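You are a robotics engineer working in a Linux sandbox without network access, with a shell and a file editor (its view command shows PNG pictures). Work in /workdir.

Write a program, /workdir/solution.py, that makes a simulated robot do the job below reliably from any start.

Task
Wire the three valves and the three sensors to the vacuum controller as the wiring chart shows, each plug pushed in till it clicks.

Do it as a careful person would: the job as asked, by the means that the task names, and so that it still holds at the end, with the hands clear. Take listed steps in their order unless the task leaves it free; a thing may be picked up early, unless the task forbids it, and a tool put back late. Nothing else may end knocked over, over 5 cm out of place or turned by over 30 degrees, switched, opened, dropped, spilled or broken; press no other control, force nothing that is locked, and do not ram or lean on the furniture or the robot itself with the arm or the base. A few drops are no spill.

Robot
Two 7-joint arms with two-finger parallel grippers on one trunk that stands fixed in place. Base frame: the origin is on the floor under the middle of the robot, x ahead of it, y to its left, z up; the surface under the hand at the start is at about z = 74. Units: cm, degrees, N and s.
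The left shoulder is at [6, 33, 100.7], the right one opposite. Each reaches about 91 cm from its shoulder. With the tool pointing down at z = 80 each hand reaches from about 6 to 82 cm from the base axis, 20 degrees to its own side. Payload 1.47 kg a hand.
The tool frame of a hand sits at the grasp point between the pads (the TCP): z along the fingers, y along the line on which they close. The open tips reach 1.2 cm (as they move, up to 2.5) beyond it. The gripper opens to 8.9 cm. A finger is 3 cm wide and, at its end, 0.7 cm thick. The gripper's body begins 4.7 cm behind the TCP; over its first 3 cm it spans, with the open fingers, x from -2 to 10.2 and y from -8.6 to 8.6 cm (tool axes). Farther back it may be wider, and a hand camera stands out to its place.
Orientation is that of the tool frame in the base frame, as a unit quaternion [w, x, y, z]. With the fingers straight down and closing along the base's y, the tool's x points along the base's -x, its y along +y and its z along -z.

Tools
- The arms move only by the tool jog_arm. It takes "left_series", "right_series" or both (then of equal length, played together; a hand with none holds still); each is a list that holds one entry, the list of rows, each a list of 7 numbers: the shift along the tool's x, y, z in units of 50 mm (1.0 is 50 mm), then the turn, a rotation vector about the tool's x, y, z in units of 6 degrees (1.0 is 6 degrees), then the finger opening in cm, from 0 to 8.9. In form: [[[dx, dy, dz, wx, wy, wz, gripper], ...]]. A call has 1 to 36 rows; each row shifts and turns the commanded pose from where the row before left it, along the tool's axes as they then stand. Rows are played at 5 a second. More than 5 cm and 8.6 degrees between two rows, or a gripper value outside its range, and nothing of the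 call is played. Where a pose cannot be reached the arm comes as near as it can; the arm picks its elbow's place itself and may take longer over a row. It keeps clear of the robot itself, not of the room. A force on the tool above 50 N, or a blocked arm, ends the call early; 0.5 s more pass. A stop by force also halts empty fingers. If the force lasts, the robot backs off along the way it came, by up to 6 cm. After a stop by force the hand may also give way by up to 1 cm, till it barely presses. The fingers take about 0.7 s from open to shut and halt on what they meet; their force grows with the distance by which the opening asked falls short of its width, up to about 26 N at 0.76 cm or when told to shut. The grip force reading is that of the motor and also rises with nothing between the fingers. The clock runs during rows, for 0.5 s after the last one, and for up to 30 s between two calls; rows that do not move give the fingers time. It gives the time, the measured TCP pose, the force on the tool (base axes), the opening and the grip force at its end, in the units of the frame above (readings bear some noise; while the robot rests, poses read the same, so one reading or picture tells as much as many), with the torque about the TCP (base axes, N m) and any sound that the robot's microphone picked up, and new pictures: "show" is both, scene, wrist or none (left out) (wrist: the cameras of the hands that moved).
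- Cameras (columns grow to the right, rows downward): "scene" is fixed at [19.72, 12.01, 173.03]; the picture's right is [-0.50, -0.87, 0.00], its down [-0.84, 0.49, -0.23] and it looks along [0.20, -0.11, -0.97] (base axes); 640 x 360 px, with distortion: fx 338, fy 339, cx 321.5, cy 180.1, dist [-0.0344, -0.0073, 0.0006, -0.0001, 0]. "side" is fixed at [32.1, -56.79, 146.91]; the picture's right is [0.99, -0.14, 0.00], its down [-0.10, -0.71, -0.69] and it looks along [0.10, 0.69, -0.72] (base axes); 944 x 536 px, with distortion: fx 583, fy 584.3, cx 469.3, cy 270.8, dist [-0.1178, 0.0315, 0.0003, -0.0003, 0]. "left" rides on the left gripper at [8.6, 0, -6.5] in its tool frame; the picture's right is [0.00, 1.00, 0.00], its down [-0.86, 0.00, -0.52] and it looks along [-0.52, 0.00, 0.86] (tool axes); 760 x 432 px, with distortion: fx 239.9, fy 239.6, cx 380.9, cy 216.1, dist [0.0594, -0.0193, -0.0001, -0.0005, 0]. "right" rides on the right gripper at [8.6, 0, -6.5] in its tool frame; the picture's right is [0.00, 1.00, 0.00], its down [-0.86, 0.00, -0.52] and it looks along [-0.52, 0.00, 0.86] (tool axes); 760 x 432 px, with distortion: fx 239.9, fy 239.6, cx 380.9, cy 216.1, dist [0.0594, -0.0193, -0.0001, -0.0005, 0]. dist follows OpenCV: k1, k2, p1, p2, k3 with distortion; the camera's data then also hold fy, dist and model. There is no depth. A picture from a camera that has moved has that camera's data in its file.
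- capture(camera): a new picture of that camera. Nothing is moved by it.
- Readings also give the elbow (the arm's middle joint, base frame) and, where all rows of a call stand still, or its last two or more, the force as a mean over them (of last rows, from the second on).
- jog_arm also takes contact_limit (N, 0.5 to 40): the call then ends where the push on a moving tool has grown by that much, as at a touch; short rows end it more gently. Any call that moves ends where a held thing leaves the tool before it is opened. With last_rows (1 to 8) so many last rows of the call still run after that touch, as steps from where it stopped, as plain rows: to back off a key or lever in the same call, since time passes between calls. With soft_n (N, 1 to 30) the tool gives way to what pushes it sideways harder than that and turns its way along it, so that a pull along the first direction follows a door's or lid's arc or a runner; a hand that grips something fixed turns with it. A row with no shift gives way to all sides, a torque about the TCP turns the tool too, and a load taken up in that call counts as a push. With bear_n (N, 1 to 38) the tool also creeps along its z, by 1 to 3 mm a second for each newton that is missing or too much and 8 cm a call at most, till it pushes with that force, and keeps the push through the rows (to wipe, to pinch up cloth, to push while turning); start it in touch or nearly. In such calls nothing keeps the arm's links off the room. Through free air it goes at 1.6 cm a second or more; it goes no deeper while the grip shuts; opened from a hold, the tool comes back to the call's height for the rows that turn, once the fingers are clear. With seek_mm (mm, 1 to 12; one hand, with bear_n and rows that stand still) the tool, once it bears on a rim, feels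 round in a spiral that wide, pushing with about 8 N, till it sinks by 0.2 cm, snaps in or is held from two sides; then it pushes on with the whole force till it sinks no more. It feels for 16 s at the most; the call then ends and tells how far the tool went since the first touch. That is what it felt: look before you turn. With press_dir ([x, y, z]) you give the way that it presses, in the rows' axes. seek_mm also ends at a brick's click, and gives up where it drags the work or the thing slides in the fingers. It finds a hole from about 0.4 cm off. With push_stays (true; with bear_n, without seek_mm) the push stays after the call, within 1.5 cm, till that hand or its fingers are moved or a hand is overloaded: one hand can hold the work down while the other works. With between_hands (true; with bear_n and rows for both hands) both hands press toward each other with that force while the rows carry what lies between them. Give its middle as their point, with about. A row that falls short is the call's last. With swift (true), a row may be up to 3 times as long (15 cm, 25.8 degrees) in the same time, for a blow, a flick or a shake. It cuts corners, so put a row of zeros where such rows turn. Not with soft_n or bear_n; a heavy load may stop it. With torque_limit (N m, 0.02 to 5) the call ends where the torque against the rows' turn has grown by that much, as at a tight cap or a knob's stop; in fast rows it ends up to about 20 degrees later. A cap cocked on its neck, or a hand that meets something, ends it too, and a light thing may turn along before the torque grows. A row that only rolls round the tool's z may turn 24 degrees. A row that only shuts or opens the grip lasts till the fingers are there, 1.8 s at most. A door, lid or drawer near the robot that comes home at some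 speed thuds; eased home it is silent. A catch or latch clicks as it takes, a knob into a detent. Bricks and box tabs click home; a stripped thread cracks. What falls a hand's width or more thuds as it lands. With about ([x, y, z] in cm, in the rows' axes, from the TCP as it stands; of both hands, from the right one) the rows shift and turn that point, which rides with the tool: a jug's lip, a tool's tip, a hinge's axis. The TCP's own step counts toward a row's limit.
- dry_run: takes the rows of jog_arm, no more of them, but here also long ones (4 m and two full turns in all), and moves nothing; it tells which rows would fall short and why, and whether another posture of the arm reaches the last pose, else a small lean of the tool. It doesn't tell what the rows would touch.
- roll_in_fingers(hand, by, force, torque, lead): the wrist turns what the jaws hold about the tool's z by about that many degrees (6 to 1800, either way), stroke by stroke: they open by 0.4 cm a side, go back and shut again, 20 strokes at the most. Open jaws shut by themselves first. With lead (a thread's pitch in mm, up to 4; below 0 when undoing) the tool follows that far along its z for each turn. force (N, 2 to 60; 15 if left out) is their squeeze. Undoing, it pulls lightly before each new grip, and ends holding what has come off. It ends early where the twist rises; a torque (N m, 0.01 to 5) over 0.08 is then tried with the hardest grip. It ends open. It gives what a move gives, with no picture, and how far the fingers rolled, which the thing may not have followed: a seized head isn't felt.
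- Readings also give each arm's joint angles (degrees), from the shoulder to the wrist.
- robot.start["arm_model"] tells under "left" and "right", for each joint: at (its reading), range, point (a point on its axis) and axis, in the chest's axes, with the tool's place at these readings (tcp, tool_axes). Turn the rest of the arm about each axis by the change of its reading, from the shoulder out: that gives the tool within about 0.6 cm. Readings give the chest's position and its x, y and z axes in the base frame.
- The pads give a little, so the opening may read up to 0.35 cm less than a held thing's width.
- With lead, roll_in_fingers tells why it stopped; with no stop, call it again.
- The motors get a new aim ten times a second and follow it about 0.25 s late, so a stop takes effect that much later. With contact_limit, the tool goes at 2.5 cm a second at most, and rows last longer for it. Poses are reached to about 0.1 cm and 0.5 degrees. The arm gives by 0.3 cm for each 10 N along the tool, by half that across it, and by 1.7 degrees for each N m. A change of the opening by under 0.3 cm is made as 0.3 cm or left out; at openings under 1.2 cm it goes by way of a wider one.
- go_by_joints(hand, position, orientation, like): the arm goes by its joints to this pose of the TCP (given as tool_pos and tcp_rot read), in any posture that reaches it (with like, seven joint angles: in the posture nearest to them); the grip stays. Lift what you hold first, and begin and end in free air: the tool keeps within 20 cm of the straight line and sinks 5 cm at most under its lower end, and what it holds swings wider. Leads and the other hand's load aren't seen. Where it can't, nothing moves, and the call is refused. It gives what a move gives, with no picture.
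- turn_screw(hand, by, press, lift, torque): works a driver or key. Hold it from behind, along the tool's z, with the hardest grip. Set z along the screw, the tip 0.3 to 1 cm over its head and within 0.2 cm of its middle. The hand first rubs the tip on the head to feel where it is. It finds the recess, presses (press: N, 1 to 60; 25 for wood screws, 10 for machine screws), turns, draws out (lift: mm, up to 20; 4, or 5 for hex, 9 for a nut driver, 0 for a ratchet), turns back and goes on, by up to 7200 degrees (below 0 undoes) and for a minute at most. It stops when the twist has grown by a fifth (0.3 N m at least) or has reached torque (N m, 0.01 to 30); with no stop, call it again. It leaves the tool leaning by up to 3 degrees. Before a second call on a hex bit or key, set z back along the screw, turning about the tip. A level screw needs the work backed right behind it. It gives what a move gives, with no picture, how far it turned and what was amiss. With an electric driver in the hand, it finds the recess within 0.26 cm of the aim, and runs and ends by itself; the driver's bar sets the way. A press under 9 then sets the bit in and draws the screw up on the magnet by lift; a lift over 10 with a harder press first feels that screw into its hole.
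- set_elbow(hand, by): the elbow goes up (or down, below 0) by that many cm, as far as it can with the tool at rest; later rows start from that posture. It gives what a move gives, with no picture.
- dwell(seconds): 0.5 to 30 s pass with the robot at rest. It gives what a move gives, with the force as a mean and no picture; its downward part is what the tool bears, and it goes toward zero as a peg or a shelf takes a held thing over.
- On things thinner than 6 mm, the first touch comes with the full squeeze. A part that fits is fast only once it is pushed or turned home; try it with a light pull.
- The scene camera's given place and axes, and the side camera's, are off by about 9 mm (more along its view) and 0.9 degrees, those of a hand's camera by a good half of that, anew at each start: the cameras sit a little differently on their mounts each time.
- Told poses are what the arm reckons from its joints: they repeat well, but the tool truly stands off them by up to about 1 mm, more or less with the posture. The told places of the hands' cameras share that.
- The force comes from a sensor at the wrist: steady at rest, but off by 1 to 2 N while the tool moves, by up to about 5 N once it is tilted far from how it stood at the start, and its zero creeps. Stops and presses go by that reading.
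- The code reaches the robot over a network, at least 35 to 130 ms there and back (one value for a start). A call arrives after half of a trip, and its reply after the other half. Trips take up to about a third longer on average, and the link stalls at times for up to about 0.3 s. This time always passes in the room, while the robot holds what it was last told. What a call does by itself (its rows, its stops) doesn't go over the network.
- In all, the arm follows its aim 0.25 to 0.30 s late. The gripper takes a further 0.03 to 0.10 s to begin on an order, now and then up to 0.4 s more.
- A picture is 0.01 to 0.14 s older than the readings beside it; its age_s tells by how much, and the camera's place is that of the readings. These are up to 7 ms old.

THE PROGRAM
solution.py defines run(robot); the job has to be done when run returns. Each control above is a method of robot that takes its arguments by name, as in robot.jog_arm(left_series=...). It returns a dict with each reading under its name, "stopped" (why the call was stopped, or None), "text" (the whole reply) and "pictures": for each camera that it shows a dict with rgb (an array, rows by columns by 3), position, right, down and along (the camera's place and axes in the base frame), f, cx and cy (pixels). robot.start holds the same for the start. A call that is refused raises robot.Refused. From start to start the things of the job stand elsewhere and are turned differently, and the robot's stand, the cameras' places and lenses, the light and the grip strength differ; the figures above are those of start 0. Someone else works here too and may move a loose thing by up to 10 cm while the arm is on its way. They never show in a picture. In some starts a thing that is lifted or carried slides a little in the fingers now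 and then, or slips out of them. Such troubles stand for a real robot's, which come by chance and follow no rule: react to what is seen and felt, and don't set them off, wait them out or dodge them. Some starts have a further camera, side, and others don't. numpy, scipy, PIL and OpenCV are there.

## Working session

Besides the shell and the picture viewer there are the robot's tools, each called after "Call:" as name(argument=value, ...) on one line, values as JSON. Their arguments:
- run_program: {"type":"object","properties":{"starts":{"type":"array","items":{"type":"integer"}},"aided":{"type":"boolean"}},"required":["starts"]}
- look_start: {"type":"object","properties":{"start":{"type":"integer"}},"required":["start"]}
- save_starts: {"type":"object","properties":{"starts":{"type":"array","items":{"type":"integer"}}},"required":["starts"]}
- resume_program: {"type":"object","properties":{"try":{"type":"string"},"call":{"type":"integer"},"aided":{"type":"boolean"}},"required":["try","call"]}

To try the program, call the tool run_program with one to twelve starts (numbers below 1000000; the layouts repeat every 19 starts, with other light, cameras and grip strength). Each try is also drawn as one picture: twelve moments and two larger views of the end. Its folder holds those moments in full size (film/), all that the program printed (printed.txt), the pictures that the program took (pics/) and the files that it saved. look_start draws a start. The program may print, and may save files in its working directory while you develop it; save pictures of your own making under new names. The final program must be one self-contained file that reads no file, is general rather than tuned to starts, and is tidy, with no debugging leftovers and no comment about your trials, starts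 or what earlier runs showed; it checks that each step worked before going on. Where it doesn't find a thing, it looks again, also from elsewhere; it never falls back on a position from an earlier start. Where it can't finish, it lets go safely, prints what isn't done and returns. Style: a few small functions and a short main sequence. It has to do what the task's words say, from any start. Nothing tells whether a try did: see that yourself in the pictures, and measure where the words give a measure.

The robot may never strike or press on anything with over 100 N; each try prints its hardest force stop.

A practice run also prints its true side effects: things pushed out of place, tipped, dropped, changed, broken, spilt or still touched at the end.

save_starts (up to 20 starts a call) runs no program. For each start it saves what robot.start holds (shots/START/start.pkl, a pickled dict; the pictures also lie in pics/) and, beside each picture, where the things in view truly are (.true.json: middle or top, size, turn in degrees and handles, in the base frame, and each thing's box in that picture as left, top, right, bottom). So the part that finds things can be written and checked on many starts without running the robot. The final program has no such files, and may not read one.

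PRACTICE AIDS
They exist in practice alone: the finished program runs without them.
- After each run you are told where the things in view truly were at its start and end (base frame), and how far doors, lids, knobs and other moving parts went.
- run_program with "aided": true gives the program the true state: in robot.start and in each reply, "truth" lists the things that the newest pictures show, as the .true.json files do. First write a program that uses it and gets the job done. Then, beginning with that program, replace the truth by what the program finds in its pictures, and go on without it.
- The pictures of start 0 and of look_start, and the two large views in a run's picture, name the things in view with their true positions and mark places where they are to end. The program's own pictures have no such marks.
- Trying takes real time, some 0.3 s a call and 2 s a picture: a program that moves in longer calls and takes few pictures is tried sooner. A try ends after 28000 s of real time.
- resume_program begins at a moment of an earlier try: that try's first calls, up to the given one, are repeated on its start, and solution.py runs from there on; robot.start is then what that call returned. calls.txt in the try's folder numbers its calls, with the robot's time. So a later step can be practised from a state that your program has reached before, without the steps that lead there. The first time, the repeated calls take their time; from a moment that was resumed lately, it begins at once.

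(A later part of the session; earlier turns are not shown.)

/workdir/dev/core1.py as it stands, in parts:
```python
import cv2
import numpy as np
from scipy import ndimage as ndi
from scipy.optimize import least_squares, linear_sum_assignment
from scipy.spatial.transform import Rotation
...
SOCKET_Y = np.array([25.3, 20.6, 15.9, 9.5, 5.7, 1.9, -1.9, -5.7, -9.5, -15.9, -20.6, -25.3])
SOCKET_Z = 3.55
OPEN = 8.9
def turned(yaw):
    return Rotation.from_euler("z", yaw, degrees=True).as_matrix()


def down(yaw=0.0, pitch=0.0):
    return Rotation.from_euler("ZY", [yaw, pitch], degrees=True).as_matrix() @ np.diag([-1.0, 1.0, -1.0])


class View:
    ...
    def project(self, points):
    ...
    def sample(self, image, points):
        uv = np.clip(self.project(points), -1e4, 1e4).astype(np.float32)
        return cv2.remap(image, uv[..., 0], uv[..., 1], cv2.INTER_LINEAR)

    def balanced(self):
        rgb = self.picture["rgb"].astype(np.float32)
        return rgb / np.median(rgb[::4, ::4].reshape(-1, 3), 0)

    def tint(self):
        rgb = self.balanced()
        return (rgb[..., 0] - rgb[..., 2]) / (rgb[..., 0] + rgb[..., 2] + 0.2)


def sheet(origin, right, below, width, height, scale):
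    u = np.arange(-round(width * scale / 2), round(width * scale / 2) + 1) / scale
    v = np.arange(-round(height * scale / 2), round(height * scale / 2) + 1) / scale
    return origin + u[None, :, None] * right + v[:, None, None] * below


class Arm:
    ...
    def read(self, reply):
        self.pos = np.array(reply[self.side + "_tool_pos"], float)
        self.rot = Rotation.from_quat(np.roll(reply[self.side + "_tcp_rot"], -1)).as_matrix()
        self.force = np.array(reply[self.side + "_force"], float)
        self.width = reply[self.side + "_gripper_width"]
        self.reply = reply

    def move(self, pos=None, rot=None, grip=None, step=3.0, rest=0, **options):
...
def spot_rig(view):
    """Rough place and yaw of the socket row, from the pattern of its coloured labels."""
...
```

View /workdir/v/z.png

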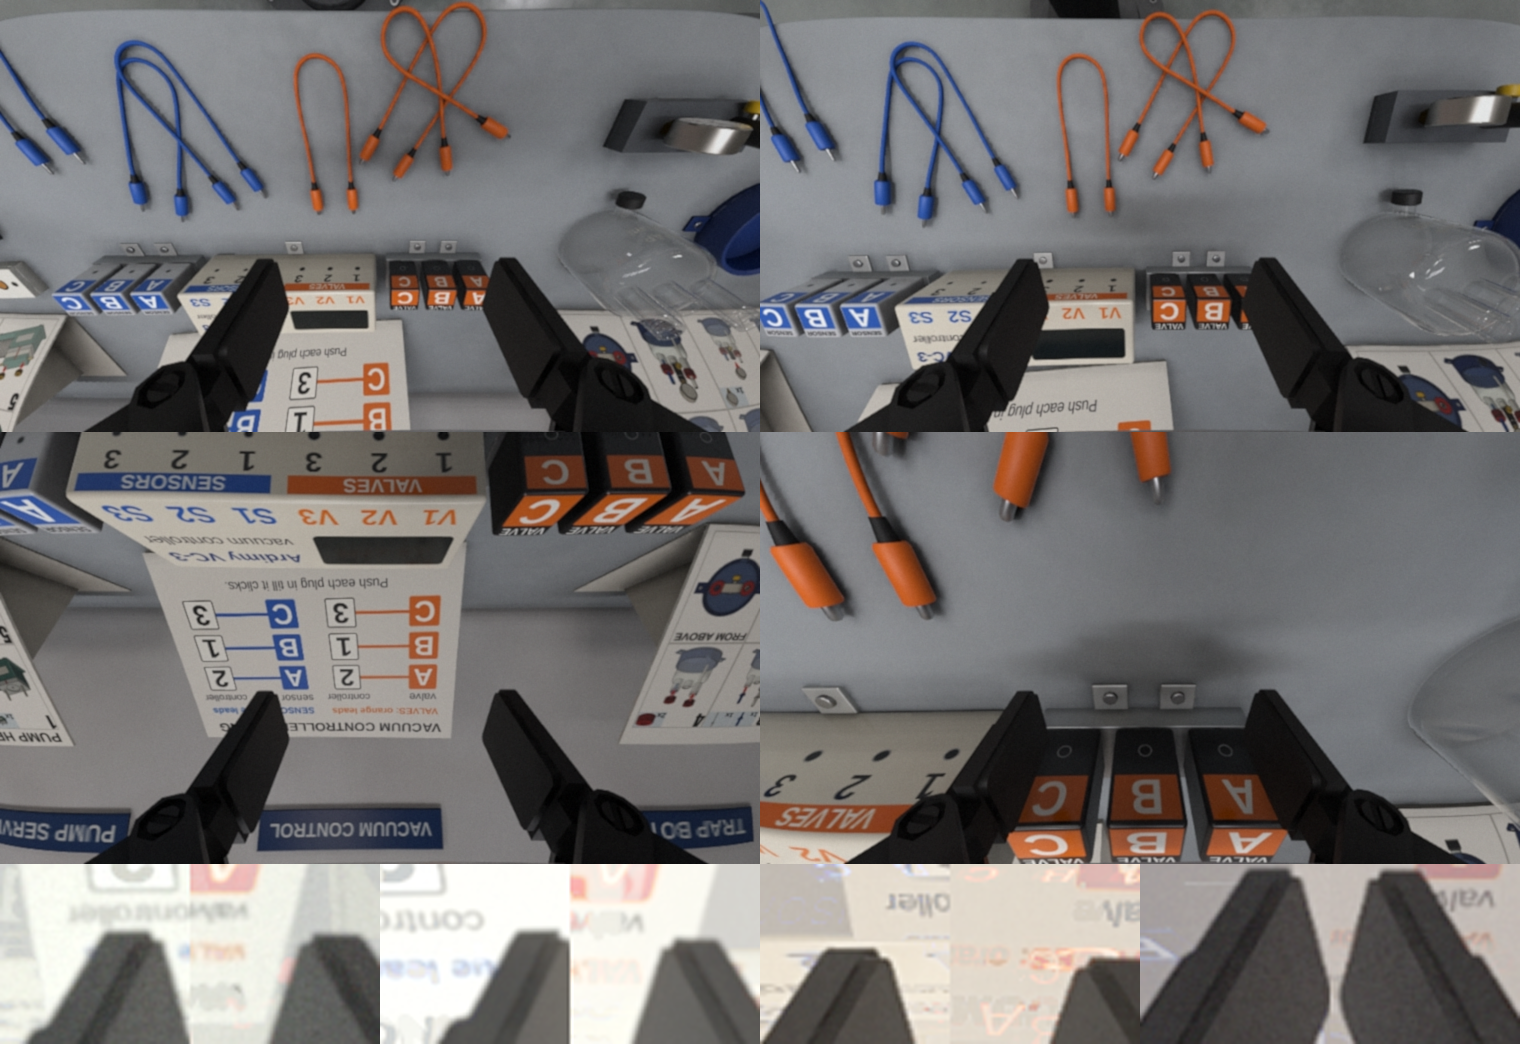

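```bash
cd /workdir; cat > dev/core2.py <<'E'


def peak(score):
    """Highest value of a map and its place (column, row) from the map's middle, between pixels."""
    v, u = np.unravel_index(score[1:-1, 1:-1].argmax(), score[1:-1, 1:-1].shape)
    around = score[v:v + 3, u:u + 3]
    fine = [np.clip((c - a) / max(2 * (2 * b - a - c), 1e-9), -0.5, 0.5) for a, b, c in (around[1], around[:, 1])]
    return around[1, 1], np.array([u + 1, v + 1]) + fine - (np.array(score.shape[::-1]) - 1) / 2


def fingertips(fingers):
    """Pixels of the two open fingertips, in a picture where only the fingers are dark."""
    tips = []
    for left in (215, 440):
        part = cv2.resize(fingers[230:320, left:left + 110], None, fx=4, fy=4, interpolation=cv2.INTER_CUBIC)
        dark = part < (np.percentile(part, 5) + np.percentile(part, 70)) / 2
        labels, _ = ndi.label(dark)
        rows, columns = np.nonzero(labels == np.bincount(labels[dark]).argmax())
        top = np.sort(rows)[100] - 3
        tips.append([left + (columns[rows < top + 28].mean() - 1.5) / 4, 230 + (top - 2) / 4])
    return np.array(tips)


def socket_pattern(index, scale):
    r = np.linalg.norm(sheet(np.zeros(3), X, Y, 1.3, 1.3, scale), axis=-1)
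    shape = np.exp(-((r - 0.36) / 0.09) ** 2) if index < 3 else -1 / (1 + np.exp((r - (0.35 if index < 6 else 0.25)) / 0.04))
    return shape.astype(np.float32)


def socket_pixels(view, sockets, yaw, fingers, reach):
    """(index, pixel) of each socket that this view shows within reach of where it is expected."""
    grey, found, across = view.picture["rgb"].mean(2).astype(np.float32), [], -turned(yaw) @ Y
    for index, socket in enumerate(sockets):
        sight = socket - view.place
        if sight @ turned(yaw) @ X < 0.5 * np.linalg.norm(sight):
            continue
        points = sheet(socket, across, -Z, 1.3 + 2 * reach, 1.3 + 2 * reach, 20)
        score, (u, v) = peak(cv2.matchTemplate(view.sample(grey, points), socket_pattern(index, 20), cv2.TM_CCOEFF_NORMED))
        centre = socket + (u * across - v * Z) / 20
        free = view.sample(fingers, sheet(centre, across, -Z, 1.3, 1.3, 5)).min() > 0.5 * np.median(fingers)
        if free and score > (0.45 if index < 3 else 0.75):
            found.append((index, view.project(centre)))
    return found


def socket_row(x, yaw, z, offsets):
    return np.array([x, 0, z]) + np.outer(offsets, turned(yaw) @ Y)


def calibrate(shots, centre, yaw):
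    """Fit the camera's true mount and the socket row to the fingertips and sockets in several shots."""
    fingers = np.max([s["picture"]["rgb"].mean(2) for s in shots], 0).astype(np.float32)
    tips = fingertips(fingers)
    tip_places = [shots[0]["pos"] + shots[0]["rot"] @ (FINGERTIP * [1, side, 1]) for side in (-1, 1)]

    def row(q):
        return q[6:9] + np.outer(SOCKET_Y + q[10:], turned(q[9]) @ Y)

    def misfit(q, seen):
        errors = [q[:3] / 5, q[3:6] / 1.0, q[10:] / 0.3, 3 * (View(shots[0]["picture"], q[:6]).project(tip_places) - tips).ravel()]
        for shot, found in zip(shots, seen):
            view = View(shot["picture"], q[:6])
            errors += [view.project(row(q)[index]) - pixel for index, pixel in found]
        return np.concatenate(errors)

    q = np.r_[np.zeros(6), centre, yaw, np.zeros(12)]
    for reach in (0.9, 0.5, 0.3):
        seen = [socket_pixels(View(s["picture"], q[:6]), row(q), q[9], fingers, reach) for s in shots]
        q = least_squares(misfit, q, args=(seen,), loss="soft_l1").x
    return q, row(q), seen, misfit(q, seen)
FINGERTIP = np.array([1.5, 4.75, 1.2])
E
cat > t_cal.py <<'E'
import pickle,time,json,sys
exec(open('dev/core1.py').read()+open('dev/core2.py').read())
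np.set_printoptions(precision=2, suppress=True,linewidth=220)
out={}
for s in (4,6,7,8,11,12,15,16):
  L=pickle.load(open(f'runs/006_start{s}/log.pkl','rb'))
  for h in ('left','right'):
    shots=[dict(picture=L[f'{h}_{k}']['pic'],pos=L[f'{h}_{k}']['pos'],rot=L[f'{h}_{k}']['rot']) for k in ('near0','near1','near2','far0','far1')]
    t=time.time()
    q,row,seen,res=calibrate(shots,*L[h+'_rough'][1:])
    out[s,h]=q
    print(s,h[0],q[:6],q[6:10],(q[10:]*100).astype(int),[len(x) for x in seen],'tip',res[18:22]/3,'rms %.2f'%res[22:].std(),'%.1fs'%(time.time()-t))
pickle.dump(out,open('cal.pkl','wb'))
print(np.mean(list(out.values()),0))
E
python3 t_cal.py
```

```text
4 l [-0.39  0.17  0.5   0.65 -0.06 -0.43] [48.37 -9.17 77.32  0.28] [ -1  -1   0   8   7   5   2   0  -2   0  -5 -12] [5, 6, 7, 12, 7] tip [ 0.13  0.09 -0.13 -0.04] rms 0.36 1.1s
4 r [-0.06  0.03 -0.04  1.24  0.37 -0.42] [48.36 -8.89 77.24 -0.14] [ 0  0 -3  0 -1 -2 -3 -2 -3  4  6  6] [5, 6, 8, 12, 6] tip [ 0.18 -0.07 -0.18  0.14] rms 0.51 1.0s
6 l [ 0.29  0.27 -0.36  1.09  0.69  0.48] [53.34  5.97 77.26  0.23] [-12  -8  -7   2   3   2   0  -1  -1   9   7   4] [5, 6, 7, 12, 6] tip [ 0.18 -0.02 -0.18  0.03] rms 0.48 1.0s
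6 r [-0.48 -0.14 -0.26  0.78  0.02 -0.54] [53.35  6.07 77.25 -0.08] [ 2  0 -4 -1 -3 -4 -4 -3 -4  5  6 11] [5, 6, 7, 12, 6] tip [ 0.19  0.24 -0.18 -0.18] rms 0.51 1.0s
7 l [-0.19  0.06  1.2   0.68 -0.38 -0.66] [63.28 10.79 77.31 -0.04] [-7 -6 -6  3  1  1  1 -1 -4  8  6  4] [5, 6, 6, 12, 7] tip [ 0.08  0.09 -0.08 -0.09] rms 0.36 1.0s
7 r [ 0.    0.26  1.44  0.63  0.43 -0.66] [63.32 11.02 77.23 -0.13] [ -8  -9 -11   0   1   2   0  -1   0   6   8  11] [6, 6, 7, 12, 7] tip [ 0.11 -0.03 -0.12  0.05] rms 0.62 1.1s
8 l [-0.12  0.39 -0.65  1.05  0.25 -0.36] [53.34 -9.09 77.21  0.01] [-2 -1 -2  4  5  2  0  0 -1  0  0 -2] [5, 6, 7, 12, 6] tip [ 0.16 -0.16 -0.17  0.19] rms 0.50 1.1s
8 r [-0.36 -0.58  0.63  0.89 -0.86  0.09] [53.3  -8.94 77.2  -0.1 ] [ 1 -1 -3  0  0  0 -3 -5 -5  4  3 11] [5, 6, 7, 12, 6] tip [ 0.12  0.04 -0.12 -0.02] rms 0.48 1.1s
11 l [-0.09  0.21  0.32  0.96 -0.07 -0.56] [48.46  0.83 77.26  0.28] [  2   3   4  12  11   8   4   1  -2  -8 -17 -27] [5, 6, 8, 12, 6] tip [ 0.18 -0.24 -0.19  0.39] rms 0.59 0.9s
11 r [-0.31  0.42 -0.24  0.88 -0.14 -0.12] [48.33  1.05 77.27 -0.22] [ 6  1 -3  0 -2 -3 -5 -6 -6  4  6  9] [4, 6, 7, 12, 6] tip [ 0.18  0.11 -0.18 -0.06] rms 0.45 1.0s
12 l [-0.34  0.84  0.7   1.12  0.42  0.21] [53.43  0.97 77.24  0.14] [-3 -4 -3  4  3  2  1  0 -3  4  0 -2] [6, 6, 6, 12, 6] tip [ 0.13  0.03 -0.13 -0.01] rms 0.39 0.9s
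12 r [ 0.15  0.61 -0.67  0.31  0.08 -0.13] [53.44  1.09 77.2  -0.18] [ 4  1 -2  2  1 -1 -3 -5 -6  3  2  2] [5, 6, 7, 12, 6] tip [ 0.17  0.16 -0.17 -0.14] rms 0.47 1.0s
15 l [-0.03 -0.05  0.27  0.38 -0.27 -0.06] [63.31 -8.9  77.2   0.15] [-8 -9 -8  1  0  1  1  0 -1  8  7  6] [5, 6, 8, 12, 6] tip [ 0.13 -0.08 -0.13  0.09] rms 0.40 1.1s
15 r [ 0.25  0.14  0.02  0.32  0.06 -0.22] [63.38 -8.8  77.24 -0.13] [10  5 -1  4  1  0 -4 -7 -8  1 -1  0] [5, 6, 7, 12, 6] tip [ 0.15 -0.01 -0.16  0.06] rms 0.50 0.9s
16 l [ 0.19 -0.02 -0.4   0.35 -0.55  0.01] [48.43 -4.06 77.29  0.26] [-5 -2 -3  6  6  4  0  0 -1  3 -1 -6] [5, 6, 8, 12, 6] tip [ 0.12 -0.14 -0.12  0.17] rms 0.56 0.9s
16 r [-0.38  0.04  0.5   1.44  0.12 -0.07] [48.29 -3.95 77.2  -0.01] [-11 -12 -12   0   1   2   0  -1   0  10   9  12] [5, 6, 7, 12, 6] tip [ 0.17  0.04 -0.17 -0.  ] rms 0.68 1.2s
[-0.12  0.17  0.19  0.8   0.01 -0.21 53.98 -1.5  77.24  0.02 -0.02 -0.03 -0.04  0.03  0.02  0.01 -0.01 -0.02 -0.03  0.04  0.02  0.02]
```

```bash
cd /workdir; cat > t_cal2.py <<'E'
import pickle,time,json,sys
exec(open('dev/core1.py').read()+open('dev/core2.py').read())
np.set_printoptions(precision=2, suppress=True,linewidth=220)
D=[]
for s in (4,6,7,8,11,12,15,16):
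  L=pickle.load(open(f'runs/006_start{s}/log.pkl','rb'))
  for h in ('left','right'):
    D.append(([dict(picture=L[f'{h}_{k}']['pic'],pos=L[f'{h}_{k}']['pos'],rot=L[f'{h}_{k}']['rot']) for k in ('near0','near1','near2','far0','far1')],L[h+'_rough'][1:]))
for f in ([1.5,4.75,1.2],[1.5,4.75,0.9],[1.3,4.75,1.2],[1.5,4.85,1.2],[1.5,4.65,1.1]):
    FINGERTIP=np.array(f)
    R=[calibrate(sh,*r) for sh,r in D]
    Q=np.array([r[0] for r in R]); Q[:,6]=(Q[:,6]-1)%5+51; Q[:,7]=(Q[:,7]+1.5)%5+3.5
    print(f,Q.mean(0)[:10],Q.std(0)[6:10],'rms %.3f'%np.mean([r[3][22:].std() for r in R]))
E
python3 t_cal2.py
```

```text
[1.5, 4.75, 1.2] [-0.12  0.17  0.19  0.8   0.01 -0.21 53.36  6.   77.24  0.02] [0.06 0.11 0.04 0.17] rms 0.491
[1.5, 4.75, 0.9] [-0.12  0.24 -0.05  0.34  0.01 -0.21 53.37  6.   77.58  0.02] [0.06 0.13 0.04 0.13] rms 0.337
[1.3, 4.75, 1.2] [-0.12  0.39  0.27  1.12  0.01 -0.22 53.54  6.   77.22  0.03] [0.06 0.14 0.04 0.19] rms 0.643
[1.5, 4.85, 1.2] [-0.12  0.04 -0.    0.34  0.01 -0.21 53.23  6.   77.43  0.02] [0.05 0.1  0.04 0.12] rms 0.326
[1.5, 4.65, 1.1] [-0.11  0.32  0.3   1.15  0.01 -0.21 53.49  6.   77.16  0.02] [0.06 0.13 0.04 0.19] rms 0.645
```

```bash
cd /workdir; sed -i 's/^for f in .*/for f in ([1.5,4.85,1.1],[1.5,4.9,1.15],[1.6,4.85,1.1],[1.5,4.9,1.05]):/' t_cal2.py; python3 t_cal2.py
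```

```text
[1.5, 4.85, 1.1] [-0.12  0.07 -0.08  0.2   0.01 -0.21 53.23  6.   77.54  0.02] [0.05 0.11 0.04 0.11] rms 0.292
[1.5, 4.9, 1.15] [-0.12  0.   -0.13  0.07  0.01 -0.21 53.16  6.   77.58  0.02] [0.05 0.1  0.04 0.1 ] rms 0.290
[1.6, 4.85, 1.1] [-0.12 -0.04 -0.12  0.07  0.01 -0.21 53.14  6.   77.55  0.01] [0.05 0.1  0.04 0.1 ] rms 0.298
[1.5, 4.9, 1.05] [-0.12  0.03 -0.21 -0.06  0.01 -0.21 53.16  6.   77.69  0.02] [0.05 0.1  0.04 0.09] rms 0.303
```

```bash
cd /workdir; sed -i 's/^FINGERTIP = .*/FINGERTIP = np.array([1.5, 4.87, 1.13])/' dev/core2.py; python3 t_cal.py >/dev/null; cat > dev/core3.py <<'E'


PLUG_R, PLUG_HALF, TAIL, CORD = 0.65, 1.3, 2.5, 27.0


def heading(yaw):
    return np.stack([np.cos(np.radians(yaw)), np.sin(np.radians(yaw)), np.zeros_like(yaw, float)], -1)


def wrapped(angle):
    return (angle + 180) % 360 - 180


def read_at(image, pixels):
    return ndi.map_coordinates(image, np.moveaxis(pixels[..., ::-1], -1, 0), order=1, mode="constant")


def patch(u0, u1, v0, v1):
    u, v = np.meshgrid(np.linspace(u0, u1, 2 + int((u1 - u0) * 5)), np.linspace(v0, v1, 2 + int((v1 - v0) * 5)))
    return np.stack([u.ravel(), v.ravel(), 0 * u.ravel()], -1)


BODY = patch(-1.15, 1.15, -0.5, 0.5)
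RIM = np.vstack([patch(-1.2, 1.2, 0.85, 1.1), patch(-1.2, 1.2, -1.1, -0.85), patch(1.7, 2.0, -0.6, 0.6)])
SLEEVE = patch(-2.25, -1.8, -0.12, 0.12)


def plug_maps(view, sign):
    rgb = view.balanced()
    colour = np.clip((sign * view.tint() - 0.08) / 0.3, 0, 1)
    black = np.clip((0.75 - rgb.max(2) / cv2.GaussianBlur(np.clip(rgb.mean(2), 0.3, 1.3), (0, 0), 15)) / 0.4, 0, 1)
    return colour, black


def plug_score(view, maps, places, yaw):
    def mean(image, points):
        return read_at(image, view.project(places[..., None, :] + points @ turned(yaw).T)).mean(-1)
    return mean(maps[0], BODY) - mean(maps[0], RIM) + 0.3 * mean(maps[1], SLEEVE)


def find_plugs(view, sign, places):
    """(score, middle, yaw) of the plugs of one colour that lie at some of the places, best first."""
    maps = plug_maps(view, sign)
    thick = ndi.uniform_filter(view.sample(maps[0], places), 3) > 0.9
    places = places[thick]
    if not len(places):
        return []
    yaws = np.arange(-180, 180, 12)
    scores = np.array([plug_score(view, maps, places, yaw) for yaw in yaws])
    best, yaws, plugs = scores.max(0), yaws[scores.argmax(0)], []
    while best.max() > 0.7:
        i = best.argmax()
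        plugs.append((best[i], places[i], yaws[i]))
        best[np.linalg.norm(places - places[i], axis=1) < 1.3] = 0
    return plugs


def trace_costs(view, sign, tails, yaws, z):
    """costs[i, j]: how badly a smooth cord of the right length fits the picture from plug i to plug j."""
    colour = cv2.GaussianBlur(np.clip(sign * view.tint() / 0.45, 0, 1), (0, 0), 0.8)
    costs, step, bends = np.full((len(tails),) * 2, 30.0), 0.4, np.arange(-25.0, 26, 5)
    lens = costs * 0
    for i in range(len(tails)):
        at, angle, cost = tails[i][None], np.array([yaws[i] + 180.0]), np.zeros(1)
        for n in range(1, int((CORD + 5) / step)):
            angle = (angle[:, None] + bends).ravel()
            at = np.repeat(at, len(bends), 0) + step * heading(angle)
            cost = (cost[:, None] + (bends / 25) ** 2).ravel() + (1 - read_at(colour, view.project(at))) ** 2
            order = cost.argsort()
            cells = np.round(np.c_[at[:, :2] / 0.15, angle / 5]).astype(int) @ [10 ** 6, 10 ** 3, 1]
            keep = order[np.sort(np.unique(cells[order], return_index=True)[1])[:1200]]
            at, angle, cost = at[keep], angle[keep], cost[keep]
            if n * step > CORD - 5:
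                miss = ((at[:, None] - tails) ** 2).sum(-1) / 0.3 ** 2 + (wrapped(angle[:, None] - yaws) / 20) ** 2
                c = (cost[:, None] + miss).min(0) + ((n * step - CORD) / LS) ** 2
                lens[i][c < costs[i]] = n * step
                costs[i] = np.minimum(costs[i], c)
    return np.minimum(costs, costs.T), lens


def pairings(items):
    if not items:
        yield []
    for other in items[1:]:
        for rest in pairings([item for item in items[1:] if item != other]):
            yield [(items[0], other)] + rest
LS = 10
E
cat > t_pl.py <<'E'
import pickle,time,json,sys
exec(''.join(open(f'dev/core{i}.py').read() for i in (1,2,3)))
np.set_printoptions(precision=1, suppress=True,linewidth=220)
cal=pickle.load(open('cal.pkl','rb'))
name=sys.argv[1]; ims=[]
for s in (4,6,7,8,11,12,15,16):
  L=pickle.load(open(f'runs/006_start{s}/log.pkl','rb'))
  T=json.load(open(f'shots/{s}/pics/000_scene.true.json'))['things']
  TP=np.array([t['centre']+[t['yaw']-90] for t in T if 'plug' in t['name']])
  for h,sg in (('left',1),('right',-1)):
    q=cal[s,h]; v=View(L[f'{h}_{name}']['pic'],q[:6]); t=time.time()
    places=sheet(np.array([q[6]-16,q[7]+sg*13,74.65]),-Y,-X,56,31,4)
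    P=find_plugs(v,sg,places); t1=time.time()-t
    sc=np.array([p[0] for p in P]); P=P[:6]
    yaws=np.array([p[2] for p in P],float); mids=np.array([p[1] for p in P])
    C,lens=trace_costs(v,sg,mids-TAIL*heading(yaws)-.25*Z,yaws,74.3)
    R=sorted((sum(C[a] for a in pr),pr) for pr in pairings(list(range(len(P)))))
    idx=[int(np.linalg.norm(TP[:,:2]-m[:2],axis=1).argmin()) if np.linalg.norm(TP[:,:2]-m[:2],axis=1).min()<1 else 10 for m in mids]
    print(s,h[0],(sc*100).astype(int),'pairs',[(idx[a],idx[b]) for a,b in R[0][1]],'cost',np.array([C[a] for a in R[0][1]]),'len',np.array([lens[a] for a in R[0][1]]),'margin %.1f'%(R[1][0]-R[0][0]),'t %.1f %.1f'%(t1,time.time()-t))
E
python3 t_pl.py surveyA; python3 t_pl.py surveyB
```

```text
4 l [119 118 117 114 113 106] pairs [(3, 2), (0, 1), (5, 4)] cost [5.4 7.  8.3] len [28.8 28.4 28. ] margin 44.7 t 0.1 1.3
4 r [125 121 121 119 118 118] pairs [(10, 10), (7, 6), (8, 9)] cost [ 7.9  8.  30. ] len [28.8 29.2  0. ] margin 22.0 t 0.1 1.3
6 l [125 124 121 120 120 120] pairs [(5, 4), (2, 3), (1, 0)] cost [3.4 3.9 4. ] len [28.8 28.8 28.8] margin 52.0 t 0.1 1.3
6 r [120 117 117 117 116 113] pairs [(10, 10), (7, 6), (9, 8)] cost [12.3 21.3 15.4] len [29.2 28.4 28.8] margin 5.8 t 0.1 1.3
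7 l [128 123 122 122 120 118] pairs [(3, 2), (5, 4), (0, 1)] cost [2.9 3.  3.5] len [28.4 28.4 28.8] margin 53.5 t 0.1 1.3
7 r [121 121 119 118 118 118] pairs [(8, 9), (10, 10), (7, 6)] cost [30.   8.9 11.4] len [ 0.  28.8 28.8] margin 18.6 t 0.1 1.2
8 l [125 124 121 120 117 117  73  72] pairs [(0, 1), (4, 3), (2, 5)] cost [4.2 3.5 5.4] len [28.8 28.  29.6] margin 0.1 t 0.1 1.3
8 r [120 119 119 115 114 113] pairs [(6, 7), (10, 10), (9, 8)] cost [ 8.3 30.   7.7] len [28.8  0.  28.8] margin 0.2 t 0.1 1.3
11 l [125 123 120 120 119 111] pairs [(5, 4), (2, 3), (0, 1)] cost [30.   4.1  5.6] len [ 0.  28.8 28.4] margin 24.4 t 0.1 1.2
11 r [118 117 116 116 114 114] pairs [(10, 10), (6, 7), (8, 9)] cost [8.7 8.9 8.7] len [28.8 28.8 28.8] margin 21.7 t 0.1 1.3
12 l [126 125 124 121 121 120] pairs [(5, 4), (1, 0), (3, 2)] cost [3.9 3.8 3.7] len [28.8 28.4 28.4] margin 1.1 t 0.1 1.3
12 r [126 125 122 120 119 117] pairs [(6, 7), (10, 10), (9, 8)] cost [ 5.9 30.   7.7] len [28.8  0.  28.8] margin 1.6 t 0.1 1.2
15 l [124 121 118 118 117 100  86] pairs [(0, 1), (3, 2), (4, 5)] cost [ 5.5 30.   5.5] len [28.4  0.  28.8] margin 24.5 t 0.1 1.3
15 r [124 121 120 119 118 118] pairs [(10, 10), (6, 7), (8, 9)] cost [30.   6.2  5.7] len [ 0.  29.2 28.8] margin 6.3 t 0.1 1.3
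16 l [125 124 122 122 121 118] pairs [(2, 3), (1, 0), (4, 5)] cost [3.5 3.5 3.1] len [28.8 28.4 28.4] margin 8.5 t 0.1 1.3
16 r [123 122 118 117 117 116] pairs [(10, 10), (8, 9), (7, 6)] cost [ 7.9 30.   6.9] len [28.8  0.  28.8] margin 22.1 t 0.1 1.3
4 l [122 120 119 117 115 113] pairs [(0, 1), (3, 2), (4, 5)] cost [8.2 6.5 4.6] len [28.  28.4 28. ] margin 45.2 t 0.1 1.3
4 r [123 122 121 121 120 117  89  81] pairs [(10, 10), (7, 6), (8, 9)] cost [ 8.1  6.9 30. ] len [28.8 28.8  0. ] margin 21.9 t 0.1 1.2
6 l [125 125 125 124 121 117] pairs [(5, 4), (0, 1), (2, 3)] cost [3.2 3.7 3.7] len [28.8 28.4 28.4] margin 52.6 t 0.1 1.3
6 r [121 120 114 111 110 109] pairs [(10, 10), (9, 8), (7, 6)] cost [12.7 16.3 22.4] len [28.8 28.4 28.4] margin 5.0 t 0.1 1.2
7 l [126 124 122 120 120 119] pairs [(3, 2), (0, 1), (5, 4)] cost [3.4 3.6 3.4] len [28.4 28.  28. ] margin 53.0 t 0.1 1.3
7 r [125 122 118 117 116 113] pairs [(10, 10), (6, 7), (9, 8)] cost [ 8.2  9.5 30. ] len [28.4 28.8  0. ] margin 20.5 t 0.1 1.2
8 l [123 122 121 117 117 112  72  72] pairs [(4, 5), (1, 0), (3, 2)] cost [5.  4.6 5.4] len [28.4 28.4 28.4] margin 0.1 t 0.1 1.3
8 r [116 115 115 113 113  99] pairs [(6, 7), (8, 9), (10, 10)] cost [ 9.4  8.7 30. ] len [28.4 28.4  0. ] margin 0.6 t 0.1 1.3
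11 l [124 122 121 121 120 116] pairs [(5, 4), (2, 3), (0, 1)] cost [10.2  4.2  4.2] len [27.6 28.8 28.4] margin 45.6 t 0.1 1.3
11 r [120 117 115 114 114 113] pairs [(6, 7), (10, 10), (8, 9)] cost [9.4 7.9 9.5] len [28.8 28.4 28.4] margin 14.9 t 0.1 1.3
12 l [125 123 122 122 121 119] pairs [(1, 0), (2, 3), (5, 4)] cost [4.1 3.6 4.3] len [28.4 28.  28.4] margin 1.2 t 0.1 1.3
12 r [124 123 123 122 121 117] pairs [(10, 10), (7, 6), (9, 8)] cost [16.1  7.   8.3] len [ 0.  28.4 28.4] margin 1.2 t 0.1 1.2
15 l [122 122 119 118 118  98  77] pairs [(0, 1), (3, 2), (5, 4)] cost [ 5.4 12.6  5.3] len [28.4 26.8 28.4] margin 42.0 t 0.1 1.3
15 r [120 120 119 116 116 108] pairs [(6, 7), (10, 10), (8, 9)] cost [ 7.  30.   6.6] len [28.8  0.  28.4] margin 4.2 t 0.1 1.3
16 l [125 123 123 121 120 117] pairs [(1, 0), (5, 4), (2, 3)] cost [3.2 4.  4. ] len [28.4 28.4 28.4] margin 6.4 t 0.1 1.3
16 r [122 119 118 117 116 114] pairs [(10, 10), (6, 7), (9, 8)] cost [ 8.4  8.1 30. ] len [28.4 28.4  0. ] margin 21.6 t 0.1 1.3
```

```bash
cd /workdir; cat > dev/core3.py <<'E'


PLUG_R, PLUG_HALF, TAIL, CORD = 0.65, 1.3, 2.5, 28.6


def heading(yaw):
    return np.stack([np.cos(np.radians(yaw)), np.sin(np.radians(yaw)), np.zeros_like(yaw, float)], -1)


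def wrapped(angle):
    return (angle + 180) % 360 - 180


def read_at(image, pixels, outside=0.0):
    return ndi.map_coordinates(image, np.moveaxis(pixels[..., ::-1], -1, 0), order=1, cval=outside)


def patch(u0, u1, v0, v1):
    u, v = np.meshgrid(np.linspace(u0, u1, 2 + int((u1 - u0) * 6)), np.linspace(v0, v1, 2 + int((v1 - v0) * 6)))
    return np.stack([u.ravel(), v.ravel(), 0 * u.ravel()], -1)


BODY = patch(-1.15, 1.15, -0.5, 0.5)
RIM = np.vstack([patch(-1.2, 1.2, 0.85, 1.1), patch(-1.2, 1.2, -1.1, -0.85), patch(1.7, 2.0, -0.6, 0.6)])
SLEEVE = patch(-2.25, -1.8, -0.12, 0.12)
AROUND = patch(-1.9, 1.9, -1.1, 1.1)
PADS = np.vstack([patch(-2.5, 0.7, 0.95, 1.95), patch(-2.5, 0.7, -1.95, -0.95)])
Plug = namedtuple("Plug", "place yaw")


def plug_maps(view, sign):
    rgb = view.balanced()
    colour = np.clip((sign * view.tint() - 0.08) / 0.3, 0, 1)
    black = np.clip((0.75 - rgb.max(2) / cv2.GaussianBlur(np.clip(rgb.mean(2), 0.3, 1.3), (0, 0), 15)) / 0.4, 0, 1)
    return colour, black


def mean_over(view, image, places, yaw, points):
    return read_at(image, view.project(places[..., None, :] + points @ turned(yaw).T)).mean(-1)


def find_plugs(view, sign, places):
    """The plugs of one colour that lie at some of the places, the clearest first."""
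    colour, black = plug_maps(view, sign)
    places = places[ndi.uniform_filter(view.sample(colour, places), 3) > 0.9]
    if not len(places):
        return []
    yaws = np.arange(-180.0, 180, 10)
    scores = np.array([mean_over(view, colour, places, yaw, BODY) - mean_over(view, colour, places, yaw, RIM)
                       + 0.3 * mean_over(view, black, places, yaw, SLEEVE) for yaw in yaws])
    best, yaws, plugs = scores.max(0), yaws[scores.argmax(0)], []
    while best.max() > 0.8:
        i = best.argmax()
        log('   plug score', best[i], places[i], yaws[i], level=2)
        plugs.append(refined(view, colour, black, Plug(places[i], yaws[i])))
        best[np.linalg.norm(places - places[i], axis=1) < 1.3] = 0
    return plugs


def refined(view, colour, black, plug):
    """The plug's pose fitted to its outline."""
    edge = np.minimum(PLUG_HALF + 0.05 - abs(AROUND[:, 0]), PLUG_R - abs(AROUND[:, 1]))
    weight = np.tanh(edge / 0.1) * np.exp(-(edge / 0.35) ** 2)

    def misfit(q):
        points = plug.place + [q[0], q[1], 0] + AROUND @ turned(plug.yaw + 20 * q[2]).T
        return -(read_at(colour, view.project(points)) * weight).mean()

    q = minimize(misfit, np.zeros(3), method="Nelder-Mead",
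                 options=dict(initial_simplex=np.vstack([np.zeros(3), 0.2 * np.eye(3)]), xatol=0.005, fatol=1.0)).x
    return Plug(plug.place + [q[0], q[1], 0], plug.yaw + 20 * q[2])


def clutter(view, plug):
    """Share of the fingers' landing places beside a plug that cords and other plugs take up."""
    return mean_over(view, np.clip((abs(view.tint()) - 0.12) / 0.2, 0, 1), plug.place, plug.yaw, PADS)


def trace_costs(view, sign, plugs, z):
    """costs[i, j]: how badly a smooth cord of the right length fits the picture from plug i to plug j."""
    yaws = np.array([plug.yaw for plug in plugs])
    tails = np.array([plug.place for plug in plugs]) - TAIL * heading(yaws)
    stretch = (view.place[2] - z) / (view.place[2] - tails[:, 2])
    extra = np.linalg.norm((tails - view.place)[:, :2], axis=1) * (stretch - 1)
    tails = view.place + (tails - view.place) * stretch[:, None]
    tint = cv2.GaussianBlur(sign * view.tint(), (0, 0), 0.8)
    typical = np.median(read_at(tint, view.project(tails[:, None] + patch(-1.5, -1.4, -0.6, 0.6) @ np.array(
        [turned(yaw).T for yaw in yaws]))).max(1))
    gap = (1 - np.clip(tint / max(typical, 0.1), 0, 1)) ** 2
    costs, step, bends = np.full((len(tails),) * 2, 25.0), 0.4, np.arange(-25.0, 26, 5)
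    for i in range(len(tails)):
        at, angle, cost = tails[i][None], np.array([yaws[i] + 180.0]), np.zeros(1)
        for n in range(1, int((CORD + 6) / step)):
            angle = (angle[:, None] + bends).ravel()
            at = np.repeat(at, len(bends), 0) + step * heading(angle)
            cost = (cost[:, None] + (bends / 25) ** 2).ravel() + read_at(gap, view.project(at), 0.3)
            order = cost.argsort()
            cells = np.round(np.c_[at[:, :2] / 0.15, angle / 5]).astype(int) @ [10 ** 6, 10 ** 3, 1]
            keep = order[np.sort(np.unique(cells[order], return_index=True)[1])[:1200]]
            at, angle, cost = at[keep], angle[keep], cost[keep]
            if n * step > CORD - 5:
                miss = ((at[:, None] - tails) ** 2).sum(-1) / 0.35 ** 2 + (wrapped(angle[:, None] - yaws) / 20) ** 2
                length = (n * step - CORD - 0.5 * (extra[i] + extra)) / (1.0 + 0.5 * (extra[i] + extra))
                costs[i] = np.minimum(costs[i], (cost[:, None] + miss).min(0) + length ** 2)
    return np.minimum(costs, costs.T)


def pairings(items):
    if not items:
        yield []
    for other in items[1:]:
        for rest in pairings([item for item in items[1:] if item != other]):
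            yield [(items[0], other)] + rest


def abreast(a, b):
    along, across, _ = abs((b.place - a.place) @ turned(a.yaw))
    return abs(wrapped(a.yaw - b.yaw)) < 12 and along < 1.6 and across < 5.6
E
cat > dev/core4.py <<'E'


class Station:
    """One hand, the colour of its leads (+1 orange, -1 blue) and the sockets as that hand measures them."""

    def __init__(self, robot, side, sign):
        self.arm, self.sign = Arm(robot, side), sign
        self.pin = 1.0 if sign > 0 else 1.4

    def at(self, ahead, left, up):
        return self.centre + turned(self.yaw) @ [ahead, left, up - SOCKET_Z]

    def park(self):
        self.arm.move([self.arm.aim[0], self.arm.aim[1], max(self.arm.aim[2], 95)])
        self.arm.move([30, 42 * self.sign, 102], down(), OPEN)

    def locate(self):
        arm, s = self.arm, self.sign
        arm.move([33, 4 + 6 * s, 100], down(0, -25), OPEN)
        score, self.centre, self.yaw = spot_rig(arm.look())
        shots = []
        for ahead, left, up, pitch in ((-9, 5, 12.5, -25), (-9, 17, 12.5, 0), (-4.2, 20.6, 6.5, 0), (-4.2, 13, 6.5, 0), (-4.2, 5.7, 6.5, 0)):
            arm.move(self.at(ahead, s * left, up), down(self.yaw, pitch))
            shots.append(dict(picture=arm.look().picture, pos=arm.pos, rot=arm.rot))
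        q, self.sockets, seen, res = calibrate(shots[::-1], self.centre, self.yaw)
        arm.mount, self.centre, self.yaw = q[:6], q[6:9], q[9]
        self.bench = self.centre[2] - SOCKET_Z
        log('cal', q[:10], [len(x) for x in seen], res[22:].std())
        arm.move(self.at(-6, s * 5.7, 13))

    def survey(self, n, anchor=None, before=()):
        arm = self.arm
        arm.move(self.at(-18.5, 13 * self.sign, 24.5), down(self.yaw), 2.2)
        view = arm.look()
        places = sheet(self.at(-16.5, 13 * self.sign, PLUG_R), -turned(self.yaw) @ Y, -turned(self.yaw) @ X, 56, 32, 4)
        plugs = find_plugs(view, self.sign, places)[:n]
        log('survey', len(plugs), n, [(p.place[:2], int(p.yaw)) for p in plugs], pic='survey')
        if len(plugs) < n:
            return view, None
        ends = plugs if anchor is None else [Plug(self.sockets[anchor] - PLUG_HALF * heading(self.yaw), self.yaw)] + plugs
        costs = trace_costs(view, self.sign, ends, self.bench + 0.3)
        raw = costs.copy()
        costs -= 3 * np.array([[abreast(a, b) for b in ends] for a in ends])
        if anchor is not None:
            costs[0] += [4 * any(np.linalg.norm(p.place - b.place) < 0.3 and abs(wrapped(p.yaw - b.yaw)) < 6 for b in before) for p in ends]
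        ranked = sorted((sum(costs[pair] for pair in pairs), pairs) for pairs in pairings(list(range(len(ends)))))
        other = [c for c, pairs in ranked if pairs[0] != ranked[0][1][0]]
        log('  pairs', ranked[0][1], np.array([raw[p] for p in ranked[0][1]]), 'margin', other[0] - ranked[0][0] if other else None)
        return view, [(ends[a], ends[b]) for a, b in ranked[0][1]]

    def plan(self, view, leads, links):
        def loop(link):
            a, b = self.sockets[list(link)] - 3.8 * heading(self.yaw)
            t = np.linspace(0, 1, 30)[:, None]
            depth = 0.5 * np.sqrt(CORD ** 2 - 1.3 * np.sum((a - b) ** 2))
            return a + (b - a) * t * t * (3 - 2 * t) - 3.7 * depth * t * (1 - t) * heading(self.yaw)

        def cost(steps):
            total = 0
            for k, (lead, link) in enumerate(steps):
                total += (np.linalg.norm((lead[0].place + lead[1].place - self.sockets[list(link)].sum(0))[1] / 2) / 10) ** 2
                for later, _ in steps[k + 1:]:
                    for p in later:
                        total += 2 * np.exp(-(np.linalg.norm((loop(link) - p.place + 0.9 * heading(p.yaw))[:, :2], axis=1).min() / 2.5) ** 2)
            return total + 10 * min(clutter(view, p) for p in steps[0][0])

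        lead, link = min((list(zip(a, b)) for a in permutations(leads) for b in permutations(links)), key=cost)[0]
        lead = sorted(lead, key=lambda p: -(p.place - 8 * heading(p.yaw))[1])
        k = min((0, 1), key=lambda k: np.linalg.norm((self.sockets[link[k]] - lead[k].place)[1]) + 200 * clutter(view, lead[k]))
        return lead[k], link[k], link[1 - k]

    def pick(self, plug):
        arm = self.arm
        arm.move([plug.place[0] + 6, plug.place[1], self.bench + 12], down(self.yaw), 2.2)
        view = arm.look()
        near = find_plugs(view, self.sign, sheet(plug.place, -Y, -X, 2, 2, 6))
        log('hover', [(p.place[:2], round(p.yaw, 1), round(clutter(view, p), 3)) for p in near], pic='hover', plug=near[0] if near else None)
        if not near:
            return False
        plug = near[0]
        spot = plug.place - 0.9 * heading(plug.yaw) + 2.0 * Z
        arm.move(spot + 7 * Z, down(plug.yaw))
        arm.move(spot + 3 * Z)
        if not arm.move(spot, step=0.5, contact_limit=5):
            log('  touch at', arm.pos - spot)
        arm.move(grip=0.0, rest=2)
        self.drop = arm.pos[2] - plug.place[2]
        log('grasp', arm.pos - spot, arm.width, arm.force)
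        if not 1.1 < arm.width < 1.45:
            arm.move(grip=2.2, rest=1)
            arm.move(arm.aim + 9 * Z)
            return False
        arm.move(arm.aim + 6 * Z, step=1.5)
        return True

    def in_hand(self):
        arm = self.arm
        view = arm.look()
        u = np.arange(-3, 5, 0.02)
        points = sheet(arm.pos + arm.rot @ [-1, 0, self.drop - 0.6], -arm.rot @ X, arm.rot @ Y, 8, 2, 50)
        colour = view.sample(plug_maps(view, self.sign)[0], points)
        line = colour[42:59].mean(0) > 0.5
        labels, _ = ndi.label(line)
        run = np.nonzero(labels == np.bincount(labels[line]).argmax())[0] if line.any() else np.array([0])
        rear, front = run[0] / 50 - 3, run[-1] / 50 - 3
        mid = colour[:, run[len(run) // 3:]].mean(1)
        side = (mid @ np.arange(len(mid)) / mid.sum() - 50) / 50
        log('inhand', round(rear, 2), round(front, 2), round(side, 3), round(mid.sum() / 50, 2), pic='hand', drop=self.drop, arm=arm)
        return rear, front, side

    def insert(self, index):
        arm, ahead = self.arm, heading(self.yaw)
        home = self.sockets[index] + self.drop * Z - 2.2 * ahead
        start = home - (self.pin + 1.2) * ahead
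        arm.move(start + 3 * Z, down(self.yaw), step=1.5)
        arm.move(start, step=1)
        self.in_hand()
        start = home - (self.pin + 0.4) * ahead
        arm.move(start, step=0.5)
        for _ in range(3):
            if np.linalg.norm((start - arm.pos)[1:]) < 0.04:
                break
            log('   fix', start - arm.pos, level=2)
            arm.move(arm.aim + start - arm.pos)
        log('  aligned', start - arm.pos, np.degrees(Rotation.from_matrix(arm.rot @ down(self.yaw).T).as_rotvec()))
        arm.move(arm.aim + (self.pin + 0.6) * ahead, step=0.15, contact_limit=6)
        log('  touch', arm.pos - home, arm.force, heard(arm), arm.reply['stopped'] is not None)
        ok = heard(arm)
        if not ok:
            seek = dict(seek_mm=5) if (home - arm.pos) @ ahead > self.pin - 0.3 else {}
            arm.move(rest=8, bear_n=24, press_dir=[-1, 0, 0], **seek)
            arm.aim, arm.aim_rot = arm.pos, arm.rot
            ok = heard(arm)
            log('  bear', seek, arm.pos - home, arm.force, np.degrees(Rotation.from_matrix(arm.rot @ down(self.yaw).T).as_rotvec()), ok, arm.reply['stopped'])
        arm.move(arm.pos, grip=2.2, rest=1)
        arm.move(arm.aim - 0.5 * ahead + 7 * Z, step=1.5)
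        log('INSERT', index, ok, socket=self.sockets[index])
        return ok

    def wire(self, links):
        links = list(links)
        while links:
            for _ in range(3):
                view, leads = self.survey(2 * len(links))
                if leads:
                    plug, first, second = self.plan(view, leads, links)
                    if self.pick(plug):
                        break
            else:
                return log('FAIL first')
            self.insert(first)
            before = [p for lead in leads for p in lead]
            for _ in range(3):
                view, leads = self.survey(2 * len(links) - 1, first, before)
                if leads and self.pick(leads[0][1]):
                    break
            else:
                return log('FAIL second')
            self.insert(second)
            links.remove(tuple(sorted((first, second))))
        self.survey(0) if False else None


def heard(arm):
    return 'snap' in arm.reply['text'] or 'click' in arm.reply['text']


def run(robot):
    log_start(robot)
    stations = Station(robot, "left", 1), Station(robot, "right", -1)
    for s in stations:
        s.park()
    for s, links in zip(stations, ([(0, 4), (1, 3), (2, 5)], [(7, 9), (6, 10), (8, 11)])):
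        s.locate()
        s.wire(links)
        s.arm.move(s.at(-18.5, 13 * s.sign, 24.5), down(s.yaw), 2.2); s.arm.look(); log('end', pic='end')
        s.park()
E
cat > dev/dbg.py <<'E'


# ---- development logging ----
import pickle
np.set_printoptions(precision=2, suppress=True, linewidth=250)
DBG = dict(n=0, last=None, recs=[], t=0)
def _fmt(a):
    if isinstance(a, (float, np.floating)): return '%.2f' % a
    if isinstance(a, (list, tuple)): return '(' + ' '.join(_fmt(x) for x in a) + ')'
    return str(a)
def log(*a, level=1, pic=None, **kw):
    line = ' '.join(_fmt(x) for x in a)
    if pic:
        DBG['n'] += 1
        name = '%03d_%s' % (DBG['n'], pic)
        line = '[%s] ' % name + line
        r = DBG['last']
        arm = kw.pop('arm', None)
        p = list(r['pictures'].values())[0]
        rec = dict(name=name, pic={k: v for k, v in p.items() if k != 'rgb'}, jpg=cv2.imencode('.png', p['rgb'][:, :, ::-1])[1], truth=r.get('truth'),
                   mount=DBG.get('mount'), pos=DBG['pose'][0], rot=DBG['pose'][1], call=DBG['calls'], kw={k: (tuple(v) if isinstance(v, tuple) else v) for k, v in kw.items()})
        with open('recs.pkl', 'ab') as f: pickle.dump(rec, f)
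        if r.get('truth'):
            P = [t for t in r['truth'] if 'plug' in t['name']]
            at = kw['plug'].place if kw.get('plug') else arm.pos + arm.rot @ [-1, 0, 2] if arm else None
            if at is not None and P:
                t = min(P, key=lambda t: np.linalg.norm(t['centre'] - at))
                if np.linalg.norm(t['centre'] - at) < 2:
                    if arm: line += ' TRUE %s yaw %s tilt %s' % ((t['centre'] - arm.pos) @ arm.rot, t['yaw'], t['tilt'])
                    else: line += ' TRUE %s dyaw %.0f tilt %s' % ((t['centre'] - at) @ turned(kw['plug'].yaw), wrapped(2 * (t['yaw'] - 90 - kw['plug'].yaw)) / 2, t['tilt'])
    with open('log.txt', 'a') as f: f.write('%s%4d %s\n' % ('#' if level > 1 else ' ', DBG.get('calls', 0), line))
def log_start(robot):
    DBG['calls'] = 0
    def wrap(name):
        fn = getattr(robot, name)
        def call(*a, **k):
            r = fn(*a, **k); DBG['calls'] += 1
            if name == 'capture': DBG['last'] = r
            elif name != 'dry_run':
                DBG['t'] = r.get('time')
                extra = [l for l in r['text'].split('\n') if not l.startswith(('time', 'left', 'right', 'chest'))]
                if extra: log('      >', ' | '.join(extra)[:260], level=2)
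            return r
        setattr(robot, name, call)
    for n in ('jog_arm', 'capture', 'dwell', 'go_by_joints', 'dry_run', 'set_elbow'): wrap(n)
    look = Arm.look
    def look2(self):
        DBG['mount'] = self.mount; DBG['pose'] = self.pos, self.rot
        return look(self)
    Arm.look = look2
E
sed -i 's/^import cv2$/from collections import namedtuple\nfrom itertools import permutations\n\nimport cv2/; s/least_squares, linear_sum_assignment/least_squares, linear_sum_assignment, minimize/' dev/core1.py
echo 'cat dev/core1.py dev/core2.py dev/core3.py dev/core4.py dev/dbg.py > solution.py' > build.sh; sh build.sh; python3 -c "import solution"
```

```text
(no output)
```

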